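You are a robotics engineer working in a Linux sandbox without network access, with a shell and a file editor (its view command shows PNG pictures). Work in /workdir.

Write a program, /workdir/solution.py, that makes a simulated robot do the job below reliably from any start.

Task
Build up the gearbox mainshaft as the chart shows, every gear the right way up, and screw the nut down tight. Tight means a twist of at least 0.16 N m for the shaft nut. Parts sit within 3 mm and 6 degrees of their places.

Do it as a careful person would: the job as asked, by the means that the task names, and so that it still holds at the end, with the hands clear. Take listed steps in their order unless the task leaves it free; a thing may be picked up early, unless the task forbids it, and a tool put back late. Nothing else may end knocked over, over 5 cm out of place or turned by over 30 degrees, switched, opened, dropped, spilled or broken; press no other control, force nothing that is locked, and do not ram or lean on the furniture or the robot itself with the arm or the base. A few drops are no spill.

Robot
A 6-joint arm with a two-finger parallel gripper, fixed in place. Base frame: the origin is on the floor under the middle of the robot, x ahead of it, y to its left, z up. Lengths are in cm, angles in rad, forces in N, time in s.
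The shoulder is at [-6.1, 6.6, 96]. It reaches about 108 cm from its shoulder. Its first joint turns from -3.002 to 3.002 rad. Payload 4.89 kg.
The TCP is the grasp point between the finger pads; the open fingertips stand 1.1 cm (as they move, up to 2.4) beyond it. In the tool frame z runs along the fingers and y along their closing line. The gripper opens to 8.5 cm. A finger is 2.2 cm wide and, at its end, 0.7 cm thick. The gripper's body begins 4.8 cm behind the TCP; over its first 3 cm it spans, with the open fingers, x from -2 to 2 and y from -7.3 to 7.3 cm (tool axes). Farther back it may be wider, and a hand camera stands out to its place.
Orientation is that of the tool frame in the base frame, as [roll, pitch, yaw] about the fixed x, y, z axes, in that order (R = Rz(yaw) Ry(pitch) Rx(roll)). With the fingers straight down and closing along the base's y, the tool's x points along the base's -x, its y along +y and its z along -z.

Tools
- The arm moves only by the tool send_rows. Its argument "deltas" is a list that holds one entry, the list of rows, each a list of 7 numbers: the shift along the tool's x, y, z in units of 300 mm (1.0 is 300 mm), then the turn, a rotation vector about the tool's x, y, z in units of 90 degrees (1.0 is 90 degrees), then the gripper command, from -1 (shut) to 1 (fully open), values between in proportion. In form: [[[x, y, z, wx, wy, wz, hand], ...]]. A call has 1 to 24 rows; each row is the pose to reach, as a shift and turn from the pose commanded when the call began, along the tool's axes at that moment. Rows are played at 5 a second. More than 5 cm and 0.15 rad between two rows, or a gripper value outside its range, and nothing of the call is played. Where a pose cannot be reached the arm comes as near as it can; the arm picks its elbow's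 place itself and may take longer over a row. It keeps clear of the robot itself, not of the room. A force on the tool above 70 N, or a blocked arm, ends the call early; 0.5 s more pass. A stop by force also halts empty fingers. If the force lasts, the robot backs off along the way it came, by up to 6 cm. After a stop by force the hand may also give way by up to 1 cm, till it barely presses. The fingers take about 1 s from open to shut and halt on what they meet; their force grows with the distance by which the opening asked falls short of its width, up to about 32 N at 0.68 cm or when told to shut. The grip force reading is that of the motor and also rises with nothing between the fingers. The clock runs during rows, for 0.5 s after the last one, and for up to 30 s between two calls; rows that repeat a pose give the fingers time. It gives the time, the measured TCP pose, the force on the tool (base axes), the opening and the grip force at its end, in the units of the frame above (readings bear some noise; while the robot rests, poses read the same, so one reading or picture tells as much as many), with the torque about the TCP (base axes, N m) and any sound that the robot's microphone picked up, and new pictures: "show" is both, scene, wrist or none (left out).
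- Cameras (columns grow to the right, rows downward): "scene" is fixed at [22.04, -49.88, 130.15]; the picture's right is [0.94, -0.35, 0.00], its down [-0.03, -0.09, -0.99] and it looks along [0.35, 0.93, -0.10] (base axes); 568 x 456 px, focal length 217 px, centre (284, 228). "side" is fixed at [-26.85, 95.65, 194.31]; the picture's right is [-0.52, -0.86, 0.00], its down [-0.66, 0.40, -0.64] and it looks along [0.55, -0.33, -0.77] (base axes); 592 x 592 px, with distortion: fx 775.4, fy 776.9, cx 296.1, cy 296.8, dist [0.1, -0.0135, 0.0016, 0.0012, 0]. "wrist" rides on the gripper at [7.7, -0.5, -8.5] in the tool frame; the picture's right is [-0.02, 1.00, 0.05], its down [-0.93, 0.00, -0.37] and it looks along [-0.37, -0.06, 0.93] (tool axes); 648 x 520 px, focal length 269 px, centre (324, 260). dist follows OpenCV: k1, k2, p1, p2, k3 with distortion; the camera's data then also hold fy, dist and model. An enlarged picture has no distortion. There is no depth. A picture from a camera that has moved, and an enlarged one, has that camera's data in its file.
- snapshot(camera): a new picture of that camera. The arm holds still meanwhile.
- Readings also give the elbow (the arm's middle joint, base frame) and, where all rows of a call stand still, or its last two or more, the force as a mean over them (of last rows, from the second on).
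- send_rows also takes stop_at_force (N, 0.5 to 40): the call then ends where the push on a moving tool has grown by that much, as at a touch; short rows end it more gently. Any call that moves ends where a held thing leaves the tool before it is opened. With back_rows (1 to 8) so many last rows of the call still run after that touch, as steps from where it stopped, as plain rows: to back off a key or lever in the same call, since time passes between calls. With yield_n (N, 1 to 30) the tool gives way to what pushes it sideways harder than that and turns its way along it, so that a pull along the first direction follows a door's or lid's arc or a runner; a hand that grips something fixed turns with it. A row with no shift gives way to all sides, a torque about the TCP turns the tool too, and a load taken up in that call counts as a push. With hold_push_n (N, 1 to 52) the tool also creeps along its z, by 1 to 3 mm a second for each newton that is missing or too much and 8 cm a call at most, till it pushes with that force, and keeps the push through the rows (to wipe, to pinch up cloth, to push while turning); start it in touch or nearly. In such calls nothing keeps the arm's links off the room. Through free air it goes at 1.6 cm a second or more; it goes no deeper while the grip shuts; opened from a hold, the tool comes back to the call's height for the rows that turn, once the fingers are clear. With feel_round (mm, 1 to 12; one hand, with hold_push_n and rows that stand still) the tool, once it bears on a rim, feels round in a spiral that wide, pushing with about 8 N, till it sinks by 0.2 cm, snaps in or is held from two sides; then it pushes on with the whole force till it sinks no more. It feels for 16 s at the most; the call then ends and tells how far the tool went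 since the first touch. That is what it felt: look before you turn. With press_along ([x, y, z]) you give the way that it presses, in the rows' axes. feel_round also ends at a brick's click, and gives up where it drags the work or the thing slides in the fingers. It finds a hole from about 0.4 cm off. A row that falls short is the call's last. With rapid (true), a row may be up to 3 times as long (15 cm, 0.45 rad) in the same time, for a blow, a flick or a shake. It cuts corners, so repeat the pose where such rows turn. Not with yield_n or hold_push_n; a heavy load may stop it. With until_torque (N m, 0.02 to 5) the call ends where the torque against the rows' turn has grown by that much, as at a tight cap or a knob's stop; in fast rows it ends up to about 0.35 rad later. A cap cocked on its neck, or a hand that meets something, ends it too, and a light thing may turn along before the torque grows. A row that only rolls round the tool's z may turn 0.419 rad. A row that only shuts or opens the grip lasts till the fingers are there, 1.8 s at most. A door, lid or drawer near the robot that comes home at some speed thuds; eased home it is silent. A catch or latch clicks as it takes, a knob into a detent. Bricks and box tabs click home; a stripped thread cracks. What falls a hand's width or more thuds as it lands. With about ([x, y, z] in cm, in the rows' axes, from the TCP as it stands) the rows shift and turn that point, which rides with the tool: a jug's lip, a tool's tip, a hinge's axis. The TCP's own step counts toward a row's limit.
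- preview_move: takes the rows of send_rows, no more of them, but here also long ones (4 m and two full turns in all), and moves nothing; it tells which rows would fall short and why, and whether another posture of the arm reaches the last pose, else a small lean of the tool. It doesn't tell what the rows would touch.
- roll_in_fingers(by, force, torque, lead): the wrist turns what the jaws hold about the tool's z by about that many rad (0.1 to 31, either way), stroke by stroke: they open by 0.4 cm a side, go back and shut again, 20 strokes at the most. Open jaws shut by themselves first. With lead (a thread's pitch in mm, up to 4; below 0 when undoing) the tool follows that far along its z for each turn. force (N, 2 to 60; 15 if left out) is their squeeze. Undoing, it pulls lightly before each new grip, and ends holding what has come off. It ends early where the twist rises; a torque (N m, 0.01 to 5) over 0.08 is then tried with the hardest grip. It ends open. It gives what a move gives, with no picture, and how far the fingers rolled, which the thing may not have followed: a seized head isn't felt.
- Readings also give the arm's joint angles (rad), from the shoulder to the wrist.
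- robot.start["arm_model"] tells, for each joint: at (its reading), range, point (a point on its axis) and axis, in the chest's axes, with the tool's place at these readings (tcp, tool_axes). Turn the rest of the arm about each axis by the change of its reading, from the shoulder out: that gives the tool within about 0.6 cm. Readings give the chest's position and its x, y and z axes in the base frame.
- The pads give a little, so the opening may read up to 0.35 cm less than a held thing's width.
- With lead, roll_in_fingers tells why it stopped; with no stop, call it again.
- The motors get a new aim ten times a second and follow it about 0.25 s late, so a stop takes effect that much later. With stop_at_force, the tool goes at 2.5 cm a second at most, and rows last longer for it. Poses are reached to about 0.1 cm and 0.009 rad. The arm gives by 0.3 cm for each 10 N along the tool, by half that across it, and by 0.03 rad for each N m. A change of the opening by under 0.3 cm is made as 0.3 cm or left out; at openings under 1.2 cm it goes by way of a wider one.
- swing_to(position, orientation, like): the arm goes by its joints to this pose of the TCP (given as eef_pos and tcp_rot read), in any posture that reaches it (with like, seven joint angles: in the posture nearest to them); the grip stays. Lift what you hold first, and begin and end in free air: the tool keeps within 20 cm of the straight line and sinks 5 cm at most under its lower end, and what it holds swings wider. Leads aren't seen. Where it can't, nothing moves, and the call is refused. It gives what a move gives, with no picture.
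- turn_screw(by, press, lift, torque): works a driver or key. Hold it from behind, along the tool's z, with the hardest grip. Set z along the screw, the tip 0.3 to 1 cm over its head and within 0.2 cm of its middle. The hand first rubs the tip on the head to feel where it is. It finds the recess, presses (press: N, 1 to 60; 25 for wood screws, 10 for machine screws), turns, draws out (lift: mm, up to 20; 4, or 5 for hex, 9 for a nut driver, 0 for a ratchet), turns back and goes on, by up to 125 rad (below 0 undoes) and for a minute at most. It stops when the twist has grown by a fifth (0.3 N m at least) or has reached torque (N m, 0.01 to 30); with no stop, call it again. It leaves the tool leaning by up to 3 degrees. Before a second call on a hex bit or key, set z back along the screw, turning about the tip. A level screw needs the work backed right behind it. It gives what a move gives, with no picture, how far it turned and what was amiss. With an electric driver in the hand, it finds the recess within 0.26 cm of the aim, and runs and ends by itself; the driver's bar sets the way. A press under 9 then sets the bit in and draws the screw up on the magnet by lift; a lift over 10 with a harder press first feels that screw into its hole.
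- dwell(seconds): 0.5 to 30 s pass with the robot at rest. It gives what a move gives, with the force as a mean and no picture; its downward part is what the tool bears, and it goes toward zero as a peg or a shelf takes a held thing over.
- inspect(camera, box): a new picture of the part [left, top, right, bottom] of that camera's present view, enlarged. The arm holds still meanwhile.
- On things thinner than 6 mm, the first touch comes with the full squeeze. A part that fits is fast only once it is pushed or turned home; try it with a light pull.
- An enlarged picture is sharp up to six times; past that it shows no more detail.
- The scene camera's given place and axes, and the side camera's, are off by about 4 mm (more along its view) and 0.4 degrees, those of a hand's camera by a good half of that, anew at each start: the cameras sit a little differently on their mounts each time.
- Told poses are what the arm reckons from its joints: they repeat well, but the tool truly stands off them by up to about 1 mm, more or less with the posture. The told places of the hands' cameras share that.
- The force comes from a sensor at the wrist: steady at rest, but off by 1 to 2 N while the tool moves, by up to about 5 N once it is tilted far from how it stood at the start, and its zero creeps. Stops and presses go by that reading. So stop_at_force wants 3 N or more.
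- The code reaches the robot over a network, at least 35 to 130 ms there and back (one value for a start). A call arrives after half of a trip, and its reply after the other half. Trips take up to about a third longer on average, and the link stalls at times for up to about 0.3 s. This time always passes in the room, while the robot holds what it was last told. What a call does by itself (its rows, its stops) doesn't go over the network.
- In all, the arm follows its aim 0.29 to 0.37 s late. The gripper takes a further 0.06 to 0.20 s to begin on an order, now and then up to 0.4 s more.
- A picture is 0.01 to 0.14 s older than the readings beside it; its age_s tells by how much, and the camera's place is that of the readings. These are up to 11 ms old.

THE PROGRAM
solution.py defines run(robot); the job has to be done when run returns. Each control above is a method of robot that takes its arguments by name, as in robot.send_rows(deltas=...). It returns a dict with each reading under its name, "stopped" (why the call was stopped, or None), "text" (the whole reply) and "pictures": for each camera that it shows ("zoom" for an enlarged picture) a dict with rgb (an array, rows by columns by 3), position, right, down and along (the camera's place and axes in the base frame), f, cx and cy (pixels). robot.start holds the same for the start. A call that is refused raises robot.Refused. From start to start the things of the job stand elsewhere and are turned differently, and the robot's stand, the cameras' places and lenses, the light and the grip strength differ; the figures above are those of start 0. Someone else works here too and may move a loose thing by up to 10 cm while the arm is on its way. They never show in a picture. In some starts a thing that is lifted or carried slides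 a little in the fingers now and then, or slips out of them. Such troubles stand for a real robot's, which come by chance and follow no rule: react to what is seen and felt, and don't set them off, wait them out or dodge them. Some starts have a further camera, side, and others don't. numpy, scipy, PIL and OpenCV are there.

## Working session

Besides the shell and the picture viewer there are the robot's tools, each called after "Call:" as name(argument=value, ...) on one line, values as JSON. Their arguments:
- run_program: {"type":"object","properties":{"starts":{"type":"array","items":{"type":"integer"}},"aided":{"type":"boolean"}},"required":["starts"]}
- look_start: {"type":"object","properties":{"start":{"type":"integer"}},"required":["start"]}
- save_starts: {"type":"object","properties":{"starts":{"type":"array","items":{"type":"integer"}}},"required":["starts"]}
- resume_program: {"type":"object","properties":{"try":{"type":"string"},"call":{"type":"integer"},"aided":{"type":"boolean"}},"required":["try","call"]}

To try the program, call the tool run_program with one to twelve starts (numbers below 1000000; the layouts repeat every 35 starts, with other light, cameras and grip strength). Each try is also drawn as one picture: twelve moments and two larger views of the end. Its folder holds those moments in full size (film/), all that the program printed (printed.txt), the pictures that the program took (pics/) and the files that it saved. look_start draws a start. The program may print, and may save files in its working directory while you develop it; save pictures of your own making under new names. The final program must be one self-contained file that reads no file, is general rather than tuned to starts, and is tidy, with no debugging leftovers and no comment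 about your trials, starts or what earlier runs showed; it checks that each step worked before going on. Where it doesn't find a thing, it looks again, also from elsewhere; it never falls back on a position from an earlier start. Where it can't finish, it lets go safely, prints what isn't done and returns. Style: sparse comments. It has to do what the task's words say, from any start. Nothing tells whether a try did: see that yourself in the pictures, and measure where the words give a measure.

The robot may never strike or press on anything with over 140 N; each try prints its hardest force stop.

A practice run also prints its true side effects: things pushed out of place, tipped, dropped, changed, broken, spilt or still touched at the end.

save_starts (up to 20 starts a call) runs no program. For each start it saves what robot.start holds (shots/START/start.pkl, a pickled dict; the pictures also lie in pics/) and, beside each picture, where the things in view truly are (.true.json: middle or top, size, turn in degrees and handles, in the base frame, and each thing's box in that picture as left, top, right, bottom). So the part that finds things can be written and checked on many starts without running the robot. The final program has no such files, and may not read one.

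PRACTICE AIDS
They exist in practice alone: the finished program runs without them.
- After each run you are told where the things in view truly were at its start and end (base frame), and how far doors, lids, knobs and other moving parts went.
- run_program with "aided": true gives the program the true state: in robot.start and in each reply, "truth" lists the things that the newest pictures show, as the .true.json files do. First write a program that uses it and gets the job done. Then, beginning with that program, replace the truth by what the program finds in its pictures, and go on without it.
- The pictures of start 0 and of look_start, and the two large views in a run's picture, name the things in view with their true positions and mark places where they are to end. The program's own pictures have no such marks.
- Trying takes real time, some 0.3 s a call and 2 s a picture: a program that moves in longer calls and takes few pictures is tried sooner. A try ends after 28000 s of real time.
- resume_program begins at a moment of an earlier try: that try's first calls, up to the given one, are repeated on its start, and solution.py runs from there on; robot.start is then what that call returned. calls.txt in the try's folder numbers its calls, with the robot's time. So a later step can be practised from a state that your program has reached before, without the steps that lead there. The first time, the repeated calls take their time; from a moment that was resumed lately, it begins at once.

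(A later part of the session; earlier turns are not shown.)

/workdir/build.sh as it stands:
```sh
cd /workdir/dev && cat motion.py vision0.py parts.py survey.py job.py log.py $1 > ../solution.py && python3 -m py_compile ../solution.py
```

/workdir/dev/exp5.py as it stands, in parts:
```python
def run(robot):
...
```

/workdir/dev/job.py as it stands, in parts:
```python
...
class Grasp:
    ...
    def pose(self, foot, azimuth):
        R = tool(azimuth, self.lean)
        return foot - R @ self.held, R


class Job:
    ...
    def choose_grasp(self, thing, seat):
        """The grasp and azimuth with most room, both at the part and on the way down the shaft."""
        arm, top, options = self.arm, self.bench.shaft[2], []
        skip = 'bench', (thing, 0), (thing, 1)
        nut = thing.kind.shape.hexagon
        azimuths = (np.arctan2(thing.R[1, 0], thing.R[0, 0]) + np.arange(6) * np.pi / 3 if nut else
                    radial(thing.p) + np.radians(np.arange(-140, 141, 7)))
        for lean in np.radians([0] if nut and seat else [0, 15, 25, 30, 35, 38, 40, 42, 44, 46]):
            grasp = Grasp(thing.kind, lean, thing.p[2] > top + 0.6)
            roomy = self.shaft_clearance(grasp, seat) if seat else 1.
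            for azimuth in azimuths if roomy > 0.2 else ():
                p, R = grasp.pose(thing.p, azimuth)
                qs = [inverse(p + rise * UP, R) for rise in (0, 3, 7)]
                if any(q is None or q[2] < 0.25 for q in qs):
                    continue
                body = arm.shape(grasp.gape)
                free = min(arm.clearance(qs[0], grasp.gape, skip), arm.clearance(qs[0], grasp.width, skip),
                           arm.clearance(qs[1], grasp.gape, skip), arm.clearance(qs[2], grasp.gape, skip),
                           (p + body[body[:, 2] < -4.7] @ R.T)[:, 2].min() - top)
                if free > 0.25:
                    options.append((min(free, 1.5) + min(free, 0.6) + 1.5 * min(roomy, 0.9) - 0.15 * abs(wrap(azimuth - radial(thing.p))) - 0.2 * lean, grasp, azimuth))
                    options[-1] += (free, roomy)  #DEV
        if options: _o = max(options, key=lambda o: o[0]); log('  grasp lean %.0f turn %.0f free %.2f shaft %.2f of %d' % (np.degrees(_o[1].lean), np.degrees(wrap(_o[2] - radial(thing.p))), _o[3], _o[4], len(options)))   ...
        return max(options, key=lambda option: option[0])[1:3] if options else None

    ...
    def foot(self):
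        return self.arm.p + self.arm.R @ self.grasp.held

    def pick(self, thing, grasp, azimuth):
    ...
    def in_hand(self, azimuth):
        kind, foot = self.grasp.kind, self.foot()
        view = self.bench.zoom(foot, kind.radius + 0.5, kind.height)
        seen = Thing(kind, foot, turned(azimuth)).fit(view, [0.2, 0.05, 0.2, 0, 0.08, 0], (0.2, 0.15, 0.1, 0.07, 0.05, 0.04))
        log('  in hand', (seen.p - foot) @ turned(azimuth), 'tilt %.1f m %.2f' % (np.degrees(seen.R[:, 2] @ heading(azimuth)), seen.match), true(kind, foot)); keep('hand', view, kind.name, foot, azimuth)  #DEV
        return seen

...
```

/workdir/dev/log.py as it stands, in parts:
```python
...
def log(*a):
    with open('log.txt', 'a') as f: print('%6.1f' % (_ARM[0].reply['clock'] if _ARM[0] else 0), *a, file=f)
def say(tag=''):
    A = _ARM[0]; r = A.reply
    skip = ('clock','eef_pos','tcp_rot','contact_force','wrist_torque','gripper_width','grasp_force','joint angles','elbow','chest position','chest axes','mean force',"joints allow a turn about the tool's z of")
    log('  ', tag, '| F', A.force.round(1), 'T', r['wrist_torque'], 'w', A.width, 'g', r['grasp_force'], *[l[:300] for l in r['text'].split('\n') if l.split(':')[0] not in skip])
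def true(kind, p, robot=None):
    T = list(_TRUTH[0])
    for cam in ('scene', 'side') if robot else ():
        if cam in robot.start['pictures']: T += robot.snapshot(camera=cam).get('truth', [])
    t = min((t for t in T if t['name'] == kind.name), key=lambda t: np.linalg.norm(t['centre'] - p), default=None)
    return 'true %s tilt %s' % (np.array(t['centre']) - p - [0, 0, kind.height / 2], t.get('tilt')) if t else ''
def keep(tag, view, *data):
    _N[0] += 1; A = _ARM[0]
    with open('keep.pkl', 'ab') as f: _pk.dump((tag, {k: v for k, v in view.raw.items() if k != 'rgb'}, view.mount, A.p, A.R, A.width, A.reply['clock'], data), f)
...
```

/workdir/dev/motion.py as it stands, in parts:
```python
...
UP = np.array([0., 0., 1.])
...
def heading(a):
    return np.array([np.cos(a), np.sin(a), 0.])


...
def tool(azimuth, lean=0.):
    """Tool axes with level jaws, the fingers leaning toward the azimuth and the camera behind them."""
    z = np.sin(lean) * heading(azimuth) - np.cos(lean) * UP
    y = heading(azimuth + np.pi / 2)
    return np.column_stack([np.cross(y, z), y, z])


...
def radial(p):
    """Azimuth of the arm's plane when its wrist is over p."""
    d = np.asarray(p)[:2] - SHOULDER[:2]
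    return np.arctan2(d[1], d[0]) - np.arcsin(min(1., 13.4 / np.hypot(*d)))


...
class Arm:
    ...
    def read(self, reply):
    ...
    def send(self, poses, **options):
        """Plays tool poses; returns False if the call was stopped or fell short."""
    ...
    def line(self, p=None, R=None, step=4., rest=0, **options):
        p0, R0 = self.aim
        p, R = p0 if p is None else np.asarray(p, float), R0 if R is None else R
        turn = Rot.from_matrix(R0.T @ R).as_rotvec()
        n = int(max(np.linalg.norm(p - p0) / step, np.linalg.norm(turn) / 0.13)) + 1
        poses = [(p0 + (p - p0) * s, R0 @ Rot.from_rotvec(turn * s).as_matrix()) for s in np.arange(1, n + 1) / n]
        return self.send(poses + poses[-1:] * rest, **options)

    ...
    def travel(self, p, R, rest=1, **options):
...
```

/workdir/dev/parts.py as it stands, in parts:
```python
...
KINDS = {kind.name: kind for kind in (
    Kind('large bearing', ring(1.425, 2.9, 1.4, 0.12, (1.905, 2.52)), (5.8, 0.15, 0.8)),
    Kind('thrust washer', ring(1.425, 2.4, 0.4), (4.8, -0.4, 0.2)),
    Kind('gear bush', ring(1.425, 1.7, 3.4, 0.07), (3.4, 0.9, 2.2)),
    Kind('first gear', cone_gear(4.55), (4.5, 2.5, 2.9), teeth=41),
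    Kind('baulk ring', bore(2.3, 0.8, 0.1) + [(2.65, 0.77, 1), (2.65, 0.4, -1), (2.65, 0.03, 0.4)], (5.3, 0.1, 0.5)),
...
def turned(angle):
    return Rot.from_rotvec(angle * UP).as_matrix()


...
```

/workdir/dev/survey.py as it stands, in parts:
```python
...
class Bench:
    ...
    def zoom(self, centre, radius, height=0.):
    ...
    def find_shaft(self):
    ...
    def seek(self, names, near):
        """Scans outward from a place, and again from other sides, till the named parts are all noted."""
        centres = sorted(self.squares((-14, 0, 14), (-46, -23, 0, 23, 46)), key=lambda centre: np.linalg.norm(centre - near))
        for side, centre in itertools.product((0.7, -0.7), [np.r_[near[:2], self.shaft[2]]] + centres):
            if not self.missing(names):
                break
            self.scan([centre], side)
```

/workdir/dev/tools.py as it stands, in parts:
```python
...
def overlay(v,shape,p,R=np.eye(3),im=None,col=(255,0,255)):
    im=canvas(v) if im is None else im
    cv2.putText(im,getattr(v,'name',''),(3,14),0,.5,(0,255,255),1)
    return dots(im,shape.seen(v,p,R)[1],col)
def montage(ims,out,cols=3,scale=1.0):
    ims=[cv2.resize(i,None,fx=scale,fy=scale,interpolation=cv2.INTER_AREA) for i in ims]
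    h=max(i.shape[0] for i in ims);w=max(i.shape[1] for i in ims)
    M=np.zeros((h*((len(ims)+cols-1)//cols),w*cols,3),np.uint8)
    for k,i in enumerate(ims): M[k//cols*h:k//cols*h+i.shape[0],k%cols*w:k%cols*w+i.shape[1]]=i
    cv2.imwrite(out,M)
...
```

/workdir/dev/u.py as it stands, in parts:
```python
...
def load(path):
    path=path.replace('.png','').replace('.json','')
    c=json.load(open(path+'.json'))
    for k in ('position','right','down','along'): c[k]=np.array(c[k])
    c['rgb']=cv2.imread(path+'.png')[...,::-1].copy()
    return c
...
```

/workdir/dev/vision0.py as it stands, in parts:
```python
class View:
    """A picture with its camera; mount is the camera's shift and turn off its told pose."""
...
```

```bash
cd /workdir && sed -n '/=====/,$p' runs/010_start27/log.txt | grep -E '=====|grasp|look|in hand|felt|STOP|SEATED|LOST|shut' | cut -c1-130 | head -150
```

```text
  91.0 ===== large bearing 4.4
  91.0   grasp lean 44 turn 0 free 1.46 shaft 0.98 of 141
  99.8   look [ 0.04 -0.    0.  ] m 0.84 free z [-0.04 -0.05  0.06] m 0.88 true [-0.06 -0.09  0.15] tilt 0
 108.3    shut | F [ 0.6 -0.8 -0.1] T [0.07, -0.08, 0.15] w 5.76 g 32.1
 108.3   in hand [-0.01  0.02  0.03] tilt -0.1 m 0.81 true [-0.05 -0.06  0.09] tilt 0
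 118.1   in hand [ 0.02 -0.   -0.02] tilt -1.0 m 0.80 true [-0.16 -0.05  0.07] tilt 1
 137.3   felt 0.025 play 0.251 of 0.225
 150.1   felt -0.093 play 0.291 of 0.225
 154.2    STOP z 14.16 off [0.06 0.01] df [ 0.16 -0.18 -0.41] | F [ 1.2 -1.1 -2.6] T [0.07, -0.09, 0.13] w 5.76 g 31.8 stopped in 
 155.7   in hand [-0.05  0.03  0.02] tilt 0.1 m 0.64 true [-0.03 -0.05  0.1 ] tilt 0
 172.6   SEATED [-0.02  0.    0.03] m 0.62 true [-0.02 -0.05  0.14] tilt 0
 172.6 ===== thrust washer 5.8
 172.6   grasp lean 44 turn -28 free 0.85 shaft 1.11 of 60
 172.6   grasp lean 44 turn -28 free 0.74 shaft 1.11 of 64
 178.6   look [ 0.02 -0.    0.01] m 0.93 free z [ 0.01 -0.    0.02] m 0.93 true [-0.02 -0.05  0.14] tilt 0
 186.6    shut | F [ 1.  -1.  -0.6] T [0.1, -0.08, 0.17] w 4.75 g 30.5
 186.6   in hand [-0.08  0.01 -0.01] tilt -0.0 m 0.83 true [-0.09 -0.01  0.11] tilt 0
 196.6   in hand [ 0.   -0.01 -0.01] tilt 0.0 m 0.80 true [-0.11 -0.04  0.05] tilt 1
 217.3   felt 0.057 play 0.266 of 0.225
 233.3   SEATED [ 0.01 -0.03  0.02] m 0.50 true [-0.02 -0.05  0.14] tilt 0
 233.3 ===== gear bush 6.2
 233.3   grasp lean 42 turn 98 free 1.10 shaft 0.95 of 52
 233.3   grasp lean 42 turn 0 free 1.59 shaft 0.95 of 104
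 241.2   look [-0.08  0.11  0.  ] m 0.85 free z [-0.06 -0.01  0.08] m 0.94 true [-0.01 -0.2   0.14] tilt 0
 250.0    shut | F [-1.5  1.  -0.5] T [-0.1, -0.19, -0.09] w 3.41 g 34.4
 250.0   in hand [-0.04  0.02  0.08] tilt 1.4 m 0.79 true [ 0.04 -0.05  0.19] tilt 0
 261.4   in hand [-0.04  0.    0.04] tilt 1.5 m 0.83 true [-0.11 -0.02  0.17] tilt 0
 280.5   felt 0.037 play 0.244 of 0.225
 300.0   SEATED [-0.   -0.    0.05] m 0.60 true [-0.02 -0.05  0.14] tilt 0
 300.0 ===== first gear 6.2
 300.0   grasp lean 44 turn 14 free 2.31 shaft 1.14 of 48
 306.4   look [-0.05  0.01  0.  ] m 0.87 free z [-0.02  0.03 -0.03] m 0.87 true [ 0.05 -0.02  0.15] tilt 0
 314.4    shut | F [ 0.9 -1.3 -0.1] T [0.28, -0.06, 0.27] w 4.49 g 32.6
 314.4   in hand [ 0.05  0.02 -0.05] tilt 0.0 m 0.70 true [-0.01  0.03  0.1 ] tilt 0
 323.6   in hand [ 0.05  0.05 -0.05] tilt -0.0 m 0.73 true [-0.05 -0.04  0.02] tilt 0
 346.6   felt 0.001 play 0.375 of 0.325
 363.1   SEATED [-0.    0.03 -0.01] m 0.77 true [-0.02 -0.05  0.14] tilt 0
 363.1 ===== baulk ring 8.75
 363.1   grasp lean 44 turn -7 free 1.49 shaft 1.04 of 59
 363.1   grasp lean 44 turn 0 free 1.48 shaft 1.04 of 105
 368.7   look [ 0.05 -0.01  0.  ] m 0.88 free z [-0.03 -0.04  0.06] m 0.92 true [-0.13 -0.1   0.15] tilt 0
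 376.8    shut | F [ 0.8 -0.8  0.4] T [0.06, -0.02, 0.17] w 5.28 g 29.2
 376.8   in hand [-0.08  0.03  0.04] tilt 0.1 m 0.87 true [-0.11 -0.07  0.12] tilt 0
 386.2   in hand [-0.09  0.03  0.05] tilt 0.2 m 0.84 true [-0.17 -0.05  0.12] tilt 0
 411.1   felt 0.123 play 0.934 of 0.900
 426.9   SEATED [-0.01  0.03  0.03] m 0.56 true [-0.02 -0.05  0.09] tilt 0
 426.9 ===== synchro hub 9.3
 426.9   grasp lean 44 turn 0 free 1.39 shaft 0.88 of 69
 431.1   look [-0.09 -0.02  0.  ] m 0.88 free z [-0.12 -0.02  0.02] m 0.88 true [-0.04 -0.02  0.12] tilt 0
 439.8    shut | F [ 1.2 -0.9  0.4] T [0.09, -0.06, 0.18] w 6.36 g 34.2
 439.8   in hand [-0.01 -0.02  0.02] tilt 0.1 m 0.90 true [-0.04 -0.06  0.11] tilt 0
 449.2   in hand [-0.04  0.01  0.02] tilt 0.5 m 0.87 true [-0.07 -0.02  0.12] tilt 1
 469.9   felt -0.003 play 0.275 of 0.225
 486.6   SEATED [-0.01 -0.    0.03] m 0.68 true [-0.02 -0.05  0.14] tilt 0
 486.6 ===== baulk ring 10.8
 486.6   grasp lean 44 turn 0 free 1.48 shaft 1.10 of 132
 491.9   look [0.01 0.01 0.  ] m 0.90 free z [-0.02 -0.03  0.04] m 0.91 true [-0.03 -0.13  0.15] tilt 0
 500.0    shut | F [ 0.3 -0.2 -0.1] T [-0.05, -0.08, 0.08] w 5.28 g 30.6
 500.0   in hand [-0.12 -0.   -0.02] tilt 0.0 m 0.86 true [-0.03 -0.05  0.07] tilt 0
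 510.6   in hand [-0.07  0.02 -0.05] tilt 0.1 m 0.79 true [-0.13 -0.    0.02] tilt 0
 528.5   felt 0.002 play 0.580 of 0.900
 539.6   SEATED [-0.01 -0.02  0.01] m 0.54 true [-0.22 -0.15  0.14] tilt 0
 539.6 ===== gear bush 10.8
 539.6   grasp lean 40 turn 0 free 2.09 shaft 1.02 of 104
 544.2   look [-0.03  0.01  0.  ] m 0.95 free z [-0.05  0.    0.01] m 0.96 true [-0.02 -0.07  0.14] tilt 0
 552.9    shut | F [ 0.8 -1.1  0.1] T [0.12, 0.0, 0.19] w 3.41 g 34.3
 552.9   in hand [0.02 0.03 0.07] tilt 1.6 m 0.75 true [-0.    0.03  0.23] tilt 0
 562.3   in hand [0.02 0.02 0.07] tilt 1.7 m 0.76 true [-0.02 -0.05  0.16] tilt 0
 581.5   felt -0.027 play 0.241 of 0.225
 597.6   SEATED [-0.    0.02  0.06] m 0.66 true [-0.02 -0.05  0.14] tilt 0
 597.6 ===== second gear 10.8
 597.6   grasp lean 46 turn 63 free 0.29 shaft 0.92 of 2
 605.4   look [-0.   -0.06  0.  ] m 0.84 free z [-0.01 -0.06  0.  ] m 0.84 true [0.01 0.03 0.14] tilt 0
 614.3    shut | F [-0.2 -0.2  0.1] T [-0.07, -0.16, 0.04] w 7.8 g 33.7
 614.3   in hand [ 0.04 -0.02 -0.03] tilt 0.1 m 0.33 true [ 0.07 -0.    0.09] tilt 0
 624.9   in hand [ 0.06 -0.   -0.08] tilt -0.2 m 0.32 true [-0.08 -0.09  0.03] tilt 1
 646.7   felt 0.003 play 0.580 of 0.525
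 662.6   SEATED [ 0.   -0.01  0.03] m 0.46 true [-0.02 -0.05  0.14] tilt 0
 662.6 ===== thrust washer 14.2
 662.6   grasp lean 42 turn -28 free 0.73 shaft 1.14 of 81
 667.9   look [0.02 0.01 0.01] m 0.96 free z [0.01 0.01 0.02] m 0.96 true [-0.05 -0.06  0.14] tilt 0
 676.0    shut | F [ 1.3 -1.2 -0.2] T [0.13, 0.02, 0.21] w 4.75 g 30.3
 676.0   in hand [-0.11  0.02 -0.06] tilt -0.1 m 0.89 true [-0.15 -0.04  0.07] tilt 0
 684.6   in hand [-0.05  0.03 -0.07] tilt -0.4 m 0.87 true [-0.12 -0.03  0.02] tilt 0
 703.7   felt 0.083 play 0.247 of 0.225
 716.8   SEATED [ 0.   -0.    0.05] m 0.58 true [-0.02 -0.05  0.14] tilt 0
 716.8 ===== third gear 14.6
 716.8   grasp lean 42 turn -112 free 1.50 shaft 0.78 of 71
 723.2   look [-0.02  0.    0.  ] m 0.92 free z [-0.02 -0.01 -0.01] m 0.92 true [-0.05  0.01  0.13] tilt 0
 731.9    shut | F [-0.1 -0.8  0.5] T [0.22, -0.05, -0.06] w 7.03 g 32.9
 731.9   in hand [0.01 0.02 0.03] tilt -0.3 m 0.83 true [0.   0.03 0.17] tilt 0
 742.6   in hand [0.06 0.03 0.06] tilt -0.1 m 0.78 true [-0.01  0.03  0.13] tilt 0
 761.0   felt -0.001 play 0.482 of 0.425
 772.8   felt -0.018 play 0.464 of 0.425
 789.1   SEATED [ 0.01 -0.01  0.08] m 0.77 true [-0.02 -0.05  0.14] tilt 0
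 789.1 ===== wide spacer 16.8
 789.1   grasp lean 38 turn 0 free 3.18 shaft 1.00 of 316
 794.4   look [-0.02 -0.09  0.  ] m 0.92 free z [-0.08 -0.08  0.05] m 0.92 true [-0.08 -0.03  0.13] tilt 0
 803.0    shut | F [ 1.5 -1.6  0.2] T [0.2, 0.11, 0.16] w 3.19 g 31.2
 803.0   in hand [ 0.03  0.02 -0.  ] tilt 2.3 m 0.47 true [-0.05 -0.04  0.17] tilt 0
 812.9   in hand [0.04 0.03 0.01] tilt 2.6 m 0.58 true [-0.06 -0.02  0.21] tilt 0
 832.9   felt 0.033 play 0.494 of 0.425
 849.1   SEATED [ 0.01 -0.01  0.08] m 0.63 true [-0.02 -0.05  0.14] tilt 0
 849.1 ===== fourth gear 18.4
 849.1   grasp lean 35 turn 0 free 3.25 shaft 1.22 of 150
 854.6   look [0. 0. 0.] m 0.92 free z [-0.02  0.    0.02] m 0.92 true [ 0.02 -0.05  0.14] tilt 0
 863.5    shut | F [ 1.2 -1.6  0.3] T [0.2, 0.18, 0.19] w 6.0 g 32.0
 863.5   in hand [ 0.05  0.05 -0.02] tilt 0.2 m 0.87 true [ 0.08 -0.04  0.08] tilt 0
 872.9   in hand [ 0.03 -0.01 -0.02] tilt 0.0 m 0.90 true [-0.06  0.01  0.07] tilt 0
 891.2   felt -0.001 play 0.463 of 0.425
 904.9   SEATED [0.01 0.01 0.03] m 0.78 true [-0.02 -0.05  0.14] tilt 0
 904.9 ===== blue shim 20.6
 904.9   grasp lean 30 turn -7 free 0.39 shaft 0.97 of 71
 911.2   look [-0.02  0.04  0.01] m 0.93 free z [-0.02  0.03  0.02] m 0.93 true [-0.02 -0.03  0.14] tilt 0
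 919.2    shut | F [ 0.8 -1.1  0.5] T [0.1, 0.09, 0.17] w 3.77 g 32.2
 919.2   in hand [-0.02  0.04 -0.07] tilt -0.2 m 0.87 true [-0.06 -0.04  0.09] tilt 0
 929.5   in hand [-0.03  0.04 -0.06] tilt 0.1 m 0.86 true [-0.08 -0.06  0.04] tilt 0
 948.0   felt 0.107 play 0.456 of 0.425
 962.6   SEATED [ 0.01 -0.03  0.02] m 0.54 true [-0.02 -0.05  0.14] tilt 0
 962.6 ===== small bearing 21.0
 962.6   grasp lean 30 turn 0 free 4.03 shaft 0.90 of 317
 968.0   look [ 0.05 -0.02  0.  ] m 0.88 free z [-0.02 -0.03  0.07] m 0.90 true [-0.11 -0.09  0.16] tilt 0
 976.4    shut | F [ 1.2 -1.4  0.8] T [0.16, 0.1, 0.16] w 4.68 g 33.5
 976.4   in hand [-0.06  0.02  0.08] tilt -0.0 m 0.87 true [-0.1  -0.06  0.16] tilt 0
 982.9   in hand [-0.03  0.03  0.06] tilt 0.0 m 0.86 true [-0.12 -0.03  0.15] tilt 0
 999.7   felt 0.043 play 0.444 of 0.425
1013.1   felt -0.028 play 0.499 of 0.425
1027.5   SEATED [-0.01  0.01  0.02] m 0.69 true [-0.02 -0.05  0.14] tilt 0
1027.5 ===== narrow spacer 22.2
1027.5   grasp lean 0 turn 0 free 4.81 shaft 1.33 of 404
1034.8   look [-0.01  0.02  0.  ] m 0.77 free z [-0.02  0.03  0.02] m 0.77 true [-0.04 -0.01  0.14] tilt 0
1042.9    shut | F [ 0.1 -0.7  1.4] T [0.11, 0.01, 0.03] w 2.81 g 30.9
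1042.9   in hand [0.05 0.01 0.06] tilt -0.2 m 0.87 true [-0.01 -0.05  0.2 ] tilt 0
1053.3   in hand [0.08 0.02 0.04] tilt -0.2 m 0.88 true [-0.07 -0.06  0.24] tilt 0
1068.4   SEATED [ 0.01 -0.03 -0.04] m 0.67 true [-0.02 -0.05  0.14] tilt 0
1068.4 ===== fifth gear 23.2
1068.4   grasp lean 0 turn -21 free 1.54 shaft 2.04 of 295
1074.5   look [0.03 0.02 0.  ] m 0.95 free z [0.01 0.02 0.03] m 0.95 
1083.1    shut | F [ 0.2 -0.8  1.6] T [0.04, 0.03, 0.03] w 4.99 g 32.1
1083.1   in hand [-0.04  0.04 -0.02] tilt 0.1 m 0.95 
1092.3   in hand [-0.04  0.   -0.02] tilt 0.0 m 0.95 
1107.5   SEATED [0.01 0.02 0.03] m 0.78 
1107.5 ===== lock washer 25.4
1107.5   grasp lean 15 turn 21 free 0.42 shaft 4.20 of 65
1114.1   look [ 0.04 -0.01  0.  ] m 0.93 free z [ 0.02 -0.01  0.03] m 0.93 
1122.2    shut | F [ 1.  -1.2  1.6] T [0.18, 0.17, 0.11] w 3.0 g 32.8
1122.2   in hand [ 0.07  0.02 -0.01] tilt -0.5 m 0.83 
1132.1   in hand [0.05 0.02 0.02] tilt 0.3 m 0.86 
1145.5   SEATED [0.   0.02 0.06] m 0.66 
1145.5 ===== shaft nut 25.8
```

```bash
cd /workdir && sed -n '/===== shaft nut/,$p' runs/010_start27/log.txt | head -14 | cut -c1-200; grep -h -m1 'stopped in' runs/010_start27/log.txt; echo; tail -32 runs/010_start1/log.txt | head -24 | cut -c1-130;  grep -E 'in hand|felt|SETB' runs/010_start1/log.txt | head -14; grep -E 'in hand|felt|SETB' runs/010_start9/log.txt | cut -c1-100; grep -h -E 'measure_shaft|fit_shaft' runs/010*/log.txt
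```

```text
1145.5 ===== shaft nut 25.8
1145.5   grasp lean 0 turn 3 free 6.02 shaft 5.09 of 5
1149.4   look [-0.01  0.01  0.  ] m 0.93 free z [-0.06  0.01  0.11] m 0.93 
1149.4 note shaft nut [89.04  0.26 73.57] tilt 0 m 0.93 e 1.38
1155.8    down | F [ 1.1 -0.9  1.6] T [0.14, 0.14, 0.02] w 3.89 g 0.0
1157.5    shut | F [ 1.  -0.8  1.8] T [0.09, 0.11, 0.02] w 3.12 g 35.9
1157.5   in hand [-0.05  0.03 -0.02] tilt -0.1 m 0.94 
1159.3    lifted | F [ 0.8 -0.9  0.5] T [0.13, 0.1, 0.0] w 3.12 g 35.9
1159.3    LOST | F [ 0.8 -0.9  0.5] T [0.13, 0.1, 0.0] w 3.12 g 35.9
1159.3 SETBACK it is not in the fingers
1162.8    now true [ 12.68 -26.45   0.19] tilt 0
1162.8 ===== shaft nut 25.8
1165.6 note shaft nut [89.13  0.33 73.57] tilt 0 m 0.91 e 1.34
1165.6   grasp lean 0 turn 3 free 6.12 shaft 5.09 of 5
 154.2    STOP z 14.16 off [0.06 0.01] df [ 0.16 -0.18 -0.41] | F [ 1.2 -1.1 -2.6] T [0.07, -0.09, 0.13] w 5.76 g 31.8 stopped in row 10: the force on the tool changed by as much as was asked; the commanded pose now lies on the row's line, as far along as the tool got

 499.8     probe -0.29 at -0.242 [-0.13  0.3  -0.13]
 501.3     probe -0.35 at -0.331 [-0.02  0.45 -0.26]
 502.8     probe -0.41 at -0.351 [1.74 0.59 0.11]
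 502.8   felt 0.014 play 0.393 of 0.325
 507.6    sank z 9.08 off [0.04 0.02] df [-0.02  0.45 -0.05] | F [ 0.1 -0.3 -7.5] T [0.03, -0.06, 0.02] w 4.45 g 39.2
 509.8    STOP z 6.70 off [0.03 0.02] df [-0.59  0.91  4.14] | F [-0.5  0.2 -3.3] T [0.05, -0.09, 0.02] w 4.45 g 38.6 stopped in r
 511.2      pressed z 6.69 off [0.08 0.01] df [-0.48  0.41  4.88] | F [-0.4 -0.3 -2.5] T [0.09, -0.09, 0.06] w 4.45 g 39.0
 511.2   in hand [-0.02  0.   -0.04] tilt 0.5 m 0.13 true [ 0.01 -0.   -0.42] tilt 0
 512.8      backed z 6.84 off [0.02 0.08] df [-0.4  -0.24  0.1 ] | F [-0.3 -1.  -7.3] T [0.03, -0.06, 0.02] w 4.45 g 38.9
 514.1    STOP z 6.71 off [0.06 0.05] df [-2.1  -0.76  3.61] | F [-2.1 -1.4 -3.8] T [0.07, -0.11, 0.07] w 4.45 g 38.5 stopped in r
 515.6      pressed z 6.71 off [0.06 0.04] df [-1.85 -0.12  4.35] | F [-1.8 -0.8 -3.1] T [-0.01, -0.09, 0.05] w 4.45 g 38.9
 515.6   in hand [ 0.01  0.01 -0.02] tilt -0.8 m 0.10 true [ 0.03  0.07 -0.44] tilt 0
 517.2      backed z 6.79 off [0.06 0.06] df [-1.29 -0.16 -0.24] | F [-1.2 -0.8 -7.6] T [0.06, -0.06, 0.06] w 4.45 g 38.9
 518.5    STOP z 6.71 off [0.08 0.07] df [-1.17 -1.42  4.22] | F [-1.2 -2.1 -3.2] T [0.06, -0.05, 0.04] w 4.45 g 39.2 stopped in r
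 520.0      pressed z 6.70 off [0.08 0.03] df [0.45 1.06 4.41] | F [ 0.6  0.3 -3. ] T [0.01, -0.21, 0.12] w 4.45 g 38.8
 520.0   in hand [-0.04 -0.01 -0.  ] tilt -0.2 m 0.14 true [ 0.01 -0.02 -0.43] tilt 0
 521.6      backed z 6.87 off [0.02 0.06] df [-0.15 -0.14 -0.07] | F [-0.1 -0.9 -7.5] T [0.09, -0.14, 0.06] w 4.45 g 38.9
 522.8    STOP z 6.69 off [0.05 0.05] df [-1.49  0.06  0.61] | F [-1.4 -0.6 -6.8] T [0.05, -0.14, 0.03] w 4.45 g 38.9 stopped in r
 524.3      pressed z 6.69 off [0.06 0.04] df [-1.73 -0.02  4.43] | F [-1.6 -0.7 -3. ] T [-0.02, -0.14, 0.05] w 4.45 g 38.6
 524.3   in hand [ 0.03  0.01 -0.03] tilt -0.5 m 0.10 true [ 0.03  0.07 -0.42] tilt 0
 525.9      backed z 6.82 off [0.05 0.08] df [-0.37 -0.61 -0.12] | F [-0.3 -1.3 -7.5] T [0.06, -0.05, 0.04] w 4.45 g 38.5
 525.9 Traceback (most recent call last):
  File "solution.py", line 1118, in run
    job.fit_part(name, seat)
 271.0   in hand [-0.04 -0.03  0.03] tilt 0.0 m 0.85 true [-0.02  0.05  0.04] tilt 0
 280.6   in hand [-0.05 -0.03  0.03] tilt 0.3 m 0.84 true [0.01 0.04 0.  ] tilt 0
 303.9   felt 0.115 play 0.299 of 0.225
 313.3   felt 0.035 play 0.248 of 0.225
 344.5   in hand [-0.01 -0.01  0.05] tilt -0.2 m 0.87 true [-0.02  0.02  0.1 ] tilt 0
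 354.2   in hand [ 0.01 -0.03  0.07] tilt -0.1 m 0.82 true [-0.01 -0.02  0.05] tilt 0
 375.8   felt 0.021 play 0.284 of 0.225
 408.3   in hand [-0.08 -0.02  0.02] tilt 1.5 m 0.74 true [-0.1   0.11  0.1 ] tilt 0
 417.4   in hand [-0.07  0.01  0.04] tilt 0.2 m 0.85 true [-0.09  0.01  0.04] tilt 0
 439.2   felt 0.084 play 0.272 of 0.225
 469.6   in hand [ 0.03 -0.04 -0.1 ] tilt 0.1 m 0.78 true [ 0.03 -0.02 -0.01] tilt 0
 478.8   in hand [-0.03  0.    0.02] tilt 0.6 m 0.27 true [ 0.01 -0.   -0.48] tilt 1
 502.8   felt 0.014 play 0.393 of 0.325
 511.2   in hand [-0.02  0.   -0.04] tilt 0.5 m 0.13 true [ 0.01 -0.   -0.42] tilt 0
  92.1   in hand [ 0.02 -0.02 -0.05] tilt -0.1 m 0.87 true [-0.04 -0.02  0.04] tilt 0
 100.9   in hand [ 0.02  0.01 -0.04] tilt -0.3 m 0.81 true [-0.07  0.01  0.02] tilt 1
 121.0   felt 0.054 play 0.266 of 0.225
 130.4   felt -0.030 play 0.245 of 0.225
 163.8   in hand [-0.02 -0.02 -0.01] tilt -0.2 m 0.86 true [0.03 0.05 0.03] tilt 0
 176.2   in hand [-0.06 -0.02 -0.01] tilt 0.2 m 0.85 true [-0.07 -0.03  0.03] tilt 0
 198.0   felt 0.090 play 0.288 of 0.225
 231.0   in hand [-0.04 -0.01 -0.01] tilt -0.3 m 0.83 true [-0.12 -0.03  0.09] tilt 0
 240.7   in hand [-0.04  0.01  0.01] tilt -0.2 m 0.85 true [-0.03 -0.    0.06] tilt 0
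 261.0   felt 0.116 play 0.277 of 0.225
 290.7   in hand [ 0.09  0.01 -0.1 ] tilt 0.2 m 0.64 true [ 0.09 -0.03  0.01] tilt 0
 299.7   in hand [ 0.07 -0.   -0.14] tilt -0.4 m 0.44 true [-0.01  0.05 -0.07] tilt 1
 323.6   felt -0.015 play 0.391 of 0.325
 355.5   in hand [0.   0.   0.06] tilt -1.2 m 0.12 true [0.06 0.05 0.11] tilt 0
 366.2   in hand [-0.06 -0.02  0.05] tilt -0.1 m 0.82 true [-0.06  0.01  0.16] tilt 0
 392.2   felt 0.145 play 0.974 of 0.900
  34.9 fit_shaft 0.64
  34.9 measure_shaft True [62.225, 51.516, 73.623] [0.8457, 0.5336, 0.0] [0.10669, 0.07705, 0.17804, 0.00181, -0.00127, 0.00389]
  33.3 fit_shaft 0.66
  33.3 measure_shaft True [72.509, 9.893, 73.93] [0.7934, 0.6088, 0.0] [0.08985, -0.11111, 0.00447, -0.00107, 0.00087, -0.00117]
  35.6 fit_shaft 0.70
  35.6 measure_shaft True [76.421, 26.75, 73.563] [0.9914, 0.1305, 0.0] [-0.12165, 0.06787, -0.23701, 0.00184, -0.00639, 0.00399]
  32.9 fit_shaft 0.67
  32.9 measure_shaft True [72.357, -2.64, 73.893] [0.6394, 0.7688, 0.0] [-0.19469, 0.02666, -0.11033, 0.00488, 0.00291, 0.00025]
```

```bash
cd /workdir && sed -n '1,/=====/p' runs/010_start1/log.txt | cut -c1-100 | tail -12; cat >> dev/tools.py <<'E'
def kept(run):
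    """entries of keep.pkl joined with their pictures"""
    import os
    if not os.path.exists(run+'/keep.pkl'): return []
    cams=[(f,json.load(open(f))) for f in sorted(glob.glob(run+'/pics/*_zoom.json'),key=lambda f:int(f.split('/')[-1].split('_')[0]))]
    out=[]; k=0
    with open(run+'/keep.pkl','rb') as f:
        while True:
            try: tag,cam,mount,p,R,w,clock,data=pickle.load(f)
            except EOFError: break
            j=next((j for j in range(k,len(cams)) if np.allclose(cams[j][1]['position'],cam['position'],atol=.011) and abs(cams[j][1]['cx']-cam['cx'])<.6 and abs(cams[j][1]['cy']-cam['cy'])<.6),None)
            if j is None: continue
            k=j+1; out.append(dict(tag=tag,cam=cam,mount=mount,p=p,R=R,w=w,clock=clock,data=data,file=cams[j][0][:-5]+'.png',run=run.split('/')[-1]))
    return out
def store(run):
    import shutil,os
    E=kept(run); d='/workdir/data/'+run.split('/')[-1]; os.makedirs(d,exist_ok=True)
    for e in E: e['file']=shutil.copy(e['file'],d)
    pickle.dump(E,open(d+'/index.pkl','wb')); shutil.copy(run+'/log.txt',d); return len(E)
def stored(pattern='*',tag=None):
    return [e for f in sorted(glob.glob(f'/workdir/data/{pattern}/index.pkl')) for e in pickle.load(open(f,'rb')) if tag in (None,e['tag'])]
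def EV(e):
    v=View(dict(e['cam'],rgb=cv2.imread(e['file'])[...,::-1].copy()),e['mount']); v.name='%s %.0f'%(e['run'],e['clock']); return v
E
cat > dev/st.py <<'E'
for f in ('motion','vision0','parts','tools'): exec(open(f'/workdir/dev/{f}.py').read())
print([store(r) for r in sorted(glob.glob(f'/workdir/runs/{sys.argv[1]}_*'))])
E
python3 dev/st.py 010; cat > /tmp/t.py <<'E'
for f in ('motion','vision0','parts','tools'): exec(open(f'/workdir/dev/{f}.py').read())
E=stored('010_start0','hand')[2:5]+stored('010_start1','hand')[6:9]+stored('010_start27','hand')[17:19]+stored('010_start9','hand')[8:9]
montage([overlay(EV(e),KINDS[e['data'][0]].shape,e['data'][1]) for e in E],'/workdir/pics/ih.png',3,.8)
E
python3 /tmp/t.py
```

```text
  65.9 note third gear [64.23 28.89 73.93] tilt 0 m 0.88 e 2.81
  65.9 note shaft nut [59.68  7.12 73.94] tilt 0 m 0.89 e 1.28
  71.0 note narrow spacer [76.84 29.92 73.92] tilt 0 m 0.77 e 1.34
  74.6 note fifth gear [48.36 48.48 73.93] tilt 0 m 0.88 e 2.74
  74.6 note thrust washer [47.34 36.58 75.11] tilt 1 m 0.80 e 1.38
  74.6 note thrust washer [41.56 32.16 75.12] tilt 1 m 0.83 e 1.48
  74.6 note blue shim [53.86 41.63 75.12] tilt 1 m 0.82 e 1.45
 113.2 note thrust washer [41.52 32.17 75.11] tilt 0 m 0.75 e 1.16
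 148.7 note baulk ring [ 85.44 -26.1   73.92] tilt 0 m 0.84 e 1.23
 148.7 note lock washer [ 92.43 -18.49  75.13] tilt 1 m 0.85 e 1.52
 254.7 find_rails [[[-6.4, -34.0], [1.2, -34.0]], [[-15.0, 36.7], [8.4, 36.7]]]
 254.7 ===== large bearing 4.4
[10, 15, 60, 15]
```

View /workdir/pics/ih.png

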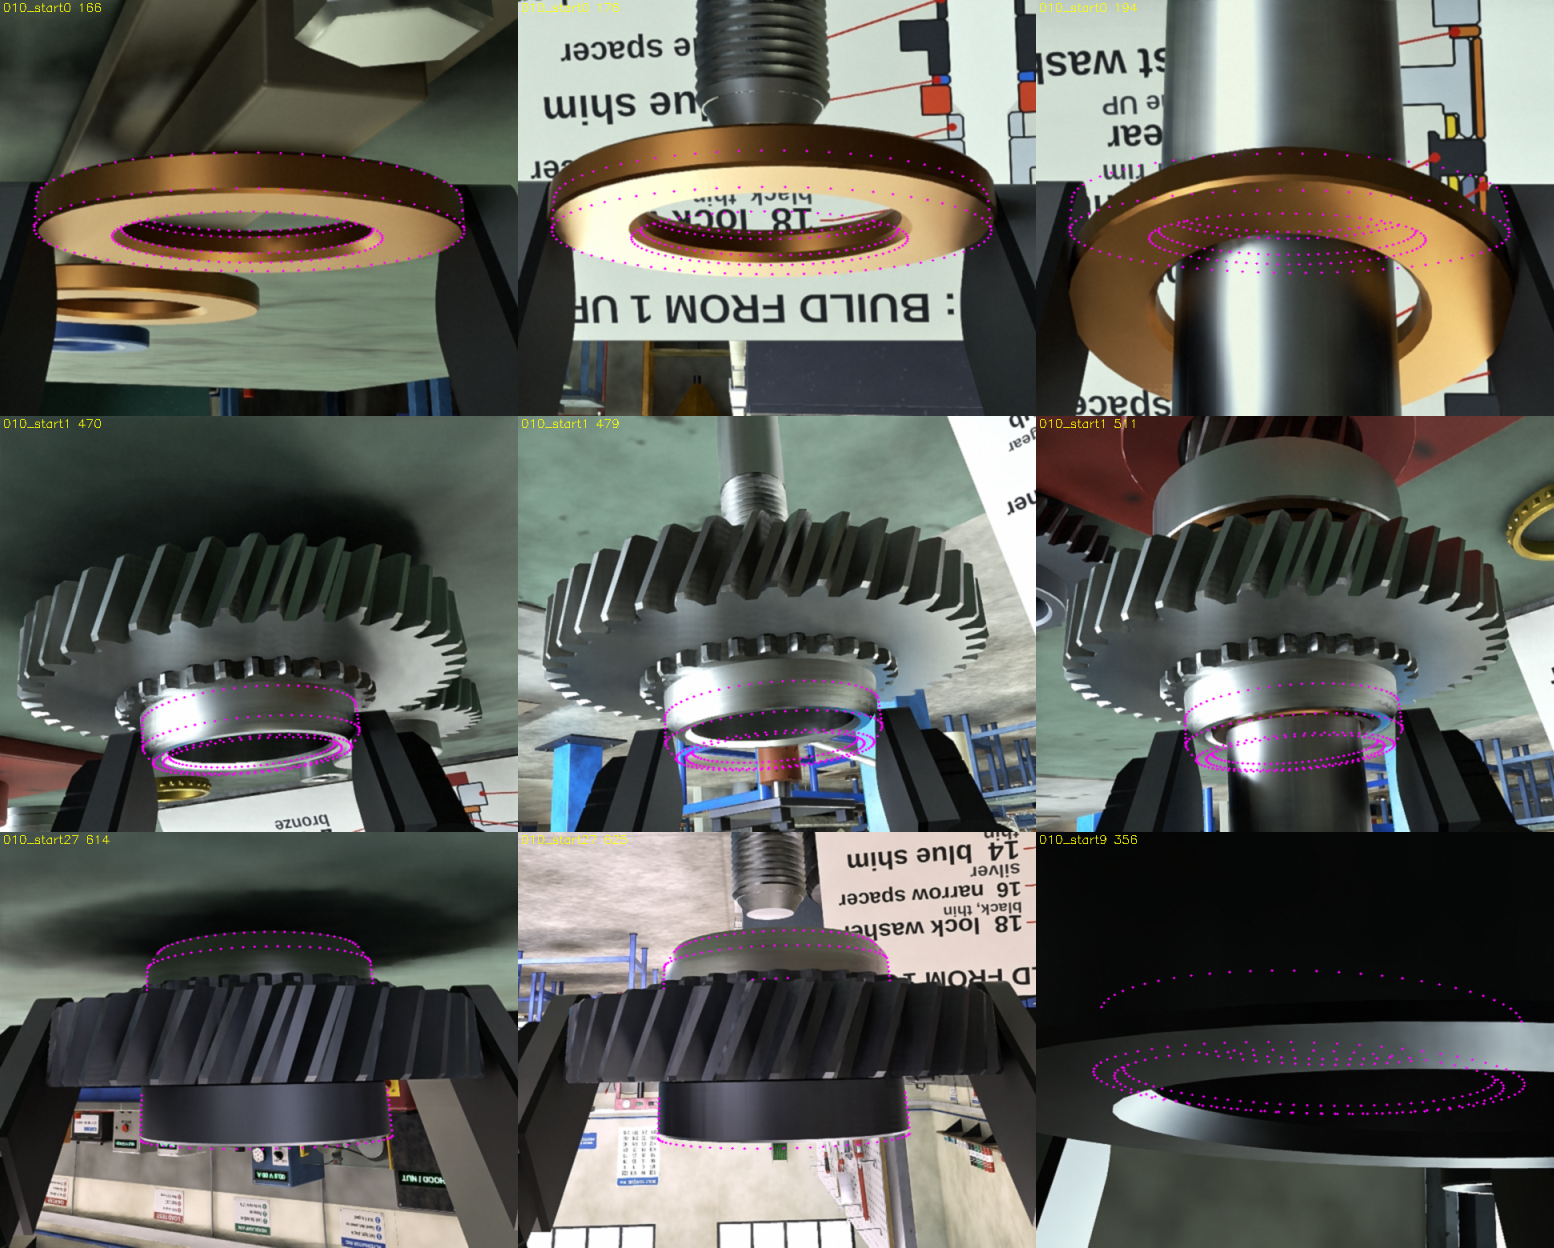

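```bash
cd /workdir && sed -i 's|+ np.arange(6) \* np.pi / 3 if nut|+ np.radians(np.arange(30, 360, 60)) if nut|' dev/job.py && cat > dev/exp6.py <<'E'

def run(robot):
    job = Job(robot); b = job.bench; A = job.arm
    b.find_shaft()
    S = b.shaft; az = radial(S); R = tool(az, .77); p = S + 34 * UP - 5 * heading(az)
    def err(tag): log(tag, 'err', ((A.p - A.aim[0]) @ turned(az) * 10), 'mrad', Rot.from_matrix(A.R @ A.aim[1].T).as_rotvec() * 1000, 'F', A.force)
    A.travel(p, R, rest=2); err('travel')
    for last in (2, 1, .5, .3, .22, .15):
        for d in (UP, heading(az)):
            A.send([(p + 3 * d, R), (p + last * d, R), (p, R)]); err('last %.2f' % last)
    for rest in (0, 1, 2):
        A.send([(p + 4 * UP, R), (p + 8 * UP, R), (p + 4 * UP, R), (p + .3 * UP, R)] + [(p, R)] * (1 + rest)); err('rest %d' % rest)
    for k in range(1, 9):
        A.send([(p + .03 * k * heading(az), R)]); err('creep')
    for k in range(1, 6):
        A.send([(p + .03 * k * heading(az) + .3 * UP, R), (p + .03 * k * heading(az), R)]); err('hop')
    b.seek(['shaft nut'], S)
    thing = [t for t in b.things if t.kind.name == 'shaft nut'][0]
    job.pick(thing, *job.choose_grasp(thing, 25.8))
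    g = job.grasp; A.bias = np.zeros(3), np.eye(3)
    def tell(tag): say('%s foot %s yaw %.2f' % (tag, job.foot() - S, A.q[5]))
    A.travel(*g.pose(S + 30.5 * UP, az)); A.line(*g.pose(S + 28.8 * UP, az), step=.4, rest=3); tell('above')
    seen = job.in_hand(az); log('CALL HERE')
    A.line(A.aim[0] + (S - seen.p) * [1, 1, 0] - .5 * UP, step=.3, rest=2); tell('centred'); job.in_hand(az)
    A.line(A.aim[0] - 2 * UP, step=.12, rest=2, stop_at_force=4); tell('touch'); job.in_hand(az)
    for _ in range(8):
        A.read(robot.roll_in_fingers(by=12, lead=1.5, torque=0.3)); tell('rolled'); b.zoom(S + 25 * UP, 3, 3); log(true(g.kind, S))
E
sh build.sh exp6.py
```

```text
(no output)
```

Call:
run_program(starts=[27], aided=true)

```text
start 27: the program ran to its end; ended at 364 s after 113 calls; force stops 0; side effects: none; picture: runs/011_start27/film.png
truly, at the start (base frame, cm): large bearing middle [56.8, 44.9, 74.4], turned -85.0 degrees; thrust washer middle [61.0, 61.6, 75.1], turned -83.0 degrees; gear bush middle [74.8, 48.8, 75.4], turned 94.0 degrees; first gear middle [92.7, 23.3, 75.4], turned 138.0 degrees; baulk ring middle [58.6, 71.8, 74.1], turned 16.0 degrees; synchro hub middle [76.5, 7.9, 74.6], turned -54.0 degrees; baulk ring middle [68.9, 50.0, 74.1], turned -86.0 degrees; gear bush middle [76.9, 17.1, 75.4], turned -143.0 degrees; second gear middle [104.8, 15.8, 75.4], turned 15.0 degrees; thrust washer middle [68.4, 62.7, 75.1], turned -77.0 degrees; third gear middle [75.4, 39.9, 74.8], turned -164.0 degrees; wide spacer middle [65.5, 3.5, 74.5], turned -40.0 degrees; fourth gear middle [89.2, 14.9, 74.8], turned -158.0 degrees; blue shim middle [76.4, 63.5, 75.1], turned -83.0 degrees; small bearing middle [65.7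, 15.9, 74.3], turned 5.0 degrees; narrow spacer middle [69.0, -16.2, 74.2], turned -106.0 degrees
truly, at the end (base frame, cm): large bearing middle [56.8, 44.9, 74.4], turned -85.0 degrees; thrust washer middle [61.0, 61.6, 75.1], turned -83.0 degrees; gear bush middle [74.8, 48.8, 75.4], turned 94.0 degrees; first gear middle [92.7, 23.3, 75.4], turned 138.0 degrees; baulk ring middle [58.6, 71.8, 74.1], turned 16.0 degrees; synchro hub middle [76.5, 7.9, 74.6], turned -54.0 degrees; baulk ring middle [68.9, 50.0, 74.1], turned -86.0 degrees; gear bush middle [76.9, 17.1, 75.4], turned -143.0 degrees; second gear middle [104.8, 15.8, 75.4], turned 15.0 degrees; thrust washer middle [68.4, 62.7, 75.1], turned -77.0 degrees; third gear middle [75.4, 39.9, 74.8], turned -164.0 degrees; wide spacer middle [65.5, 3.5, 74.5], turned -40.0 degrees; fourth gear middle [89.2, 14.9, 74.8], turned -158.0 degrees; blue shim middle [76.4, 63.5, 75.1], turned -83.0 degrees; small bearing middle [65.7, 15.9, 74.3], turned 5.0 degrees; narrow spacer middle [69.0, -16.2, 74.2], turned -106.0 degrees
```

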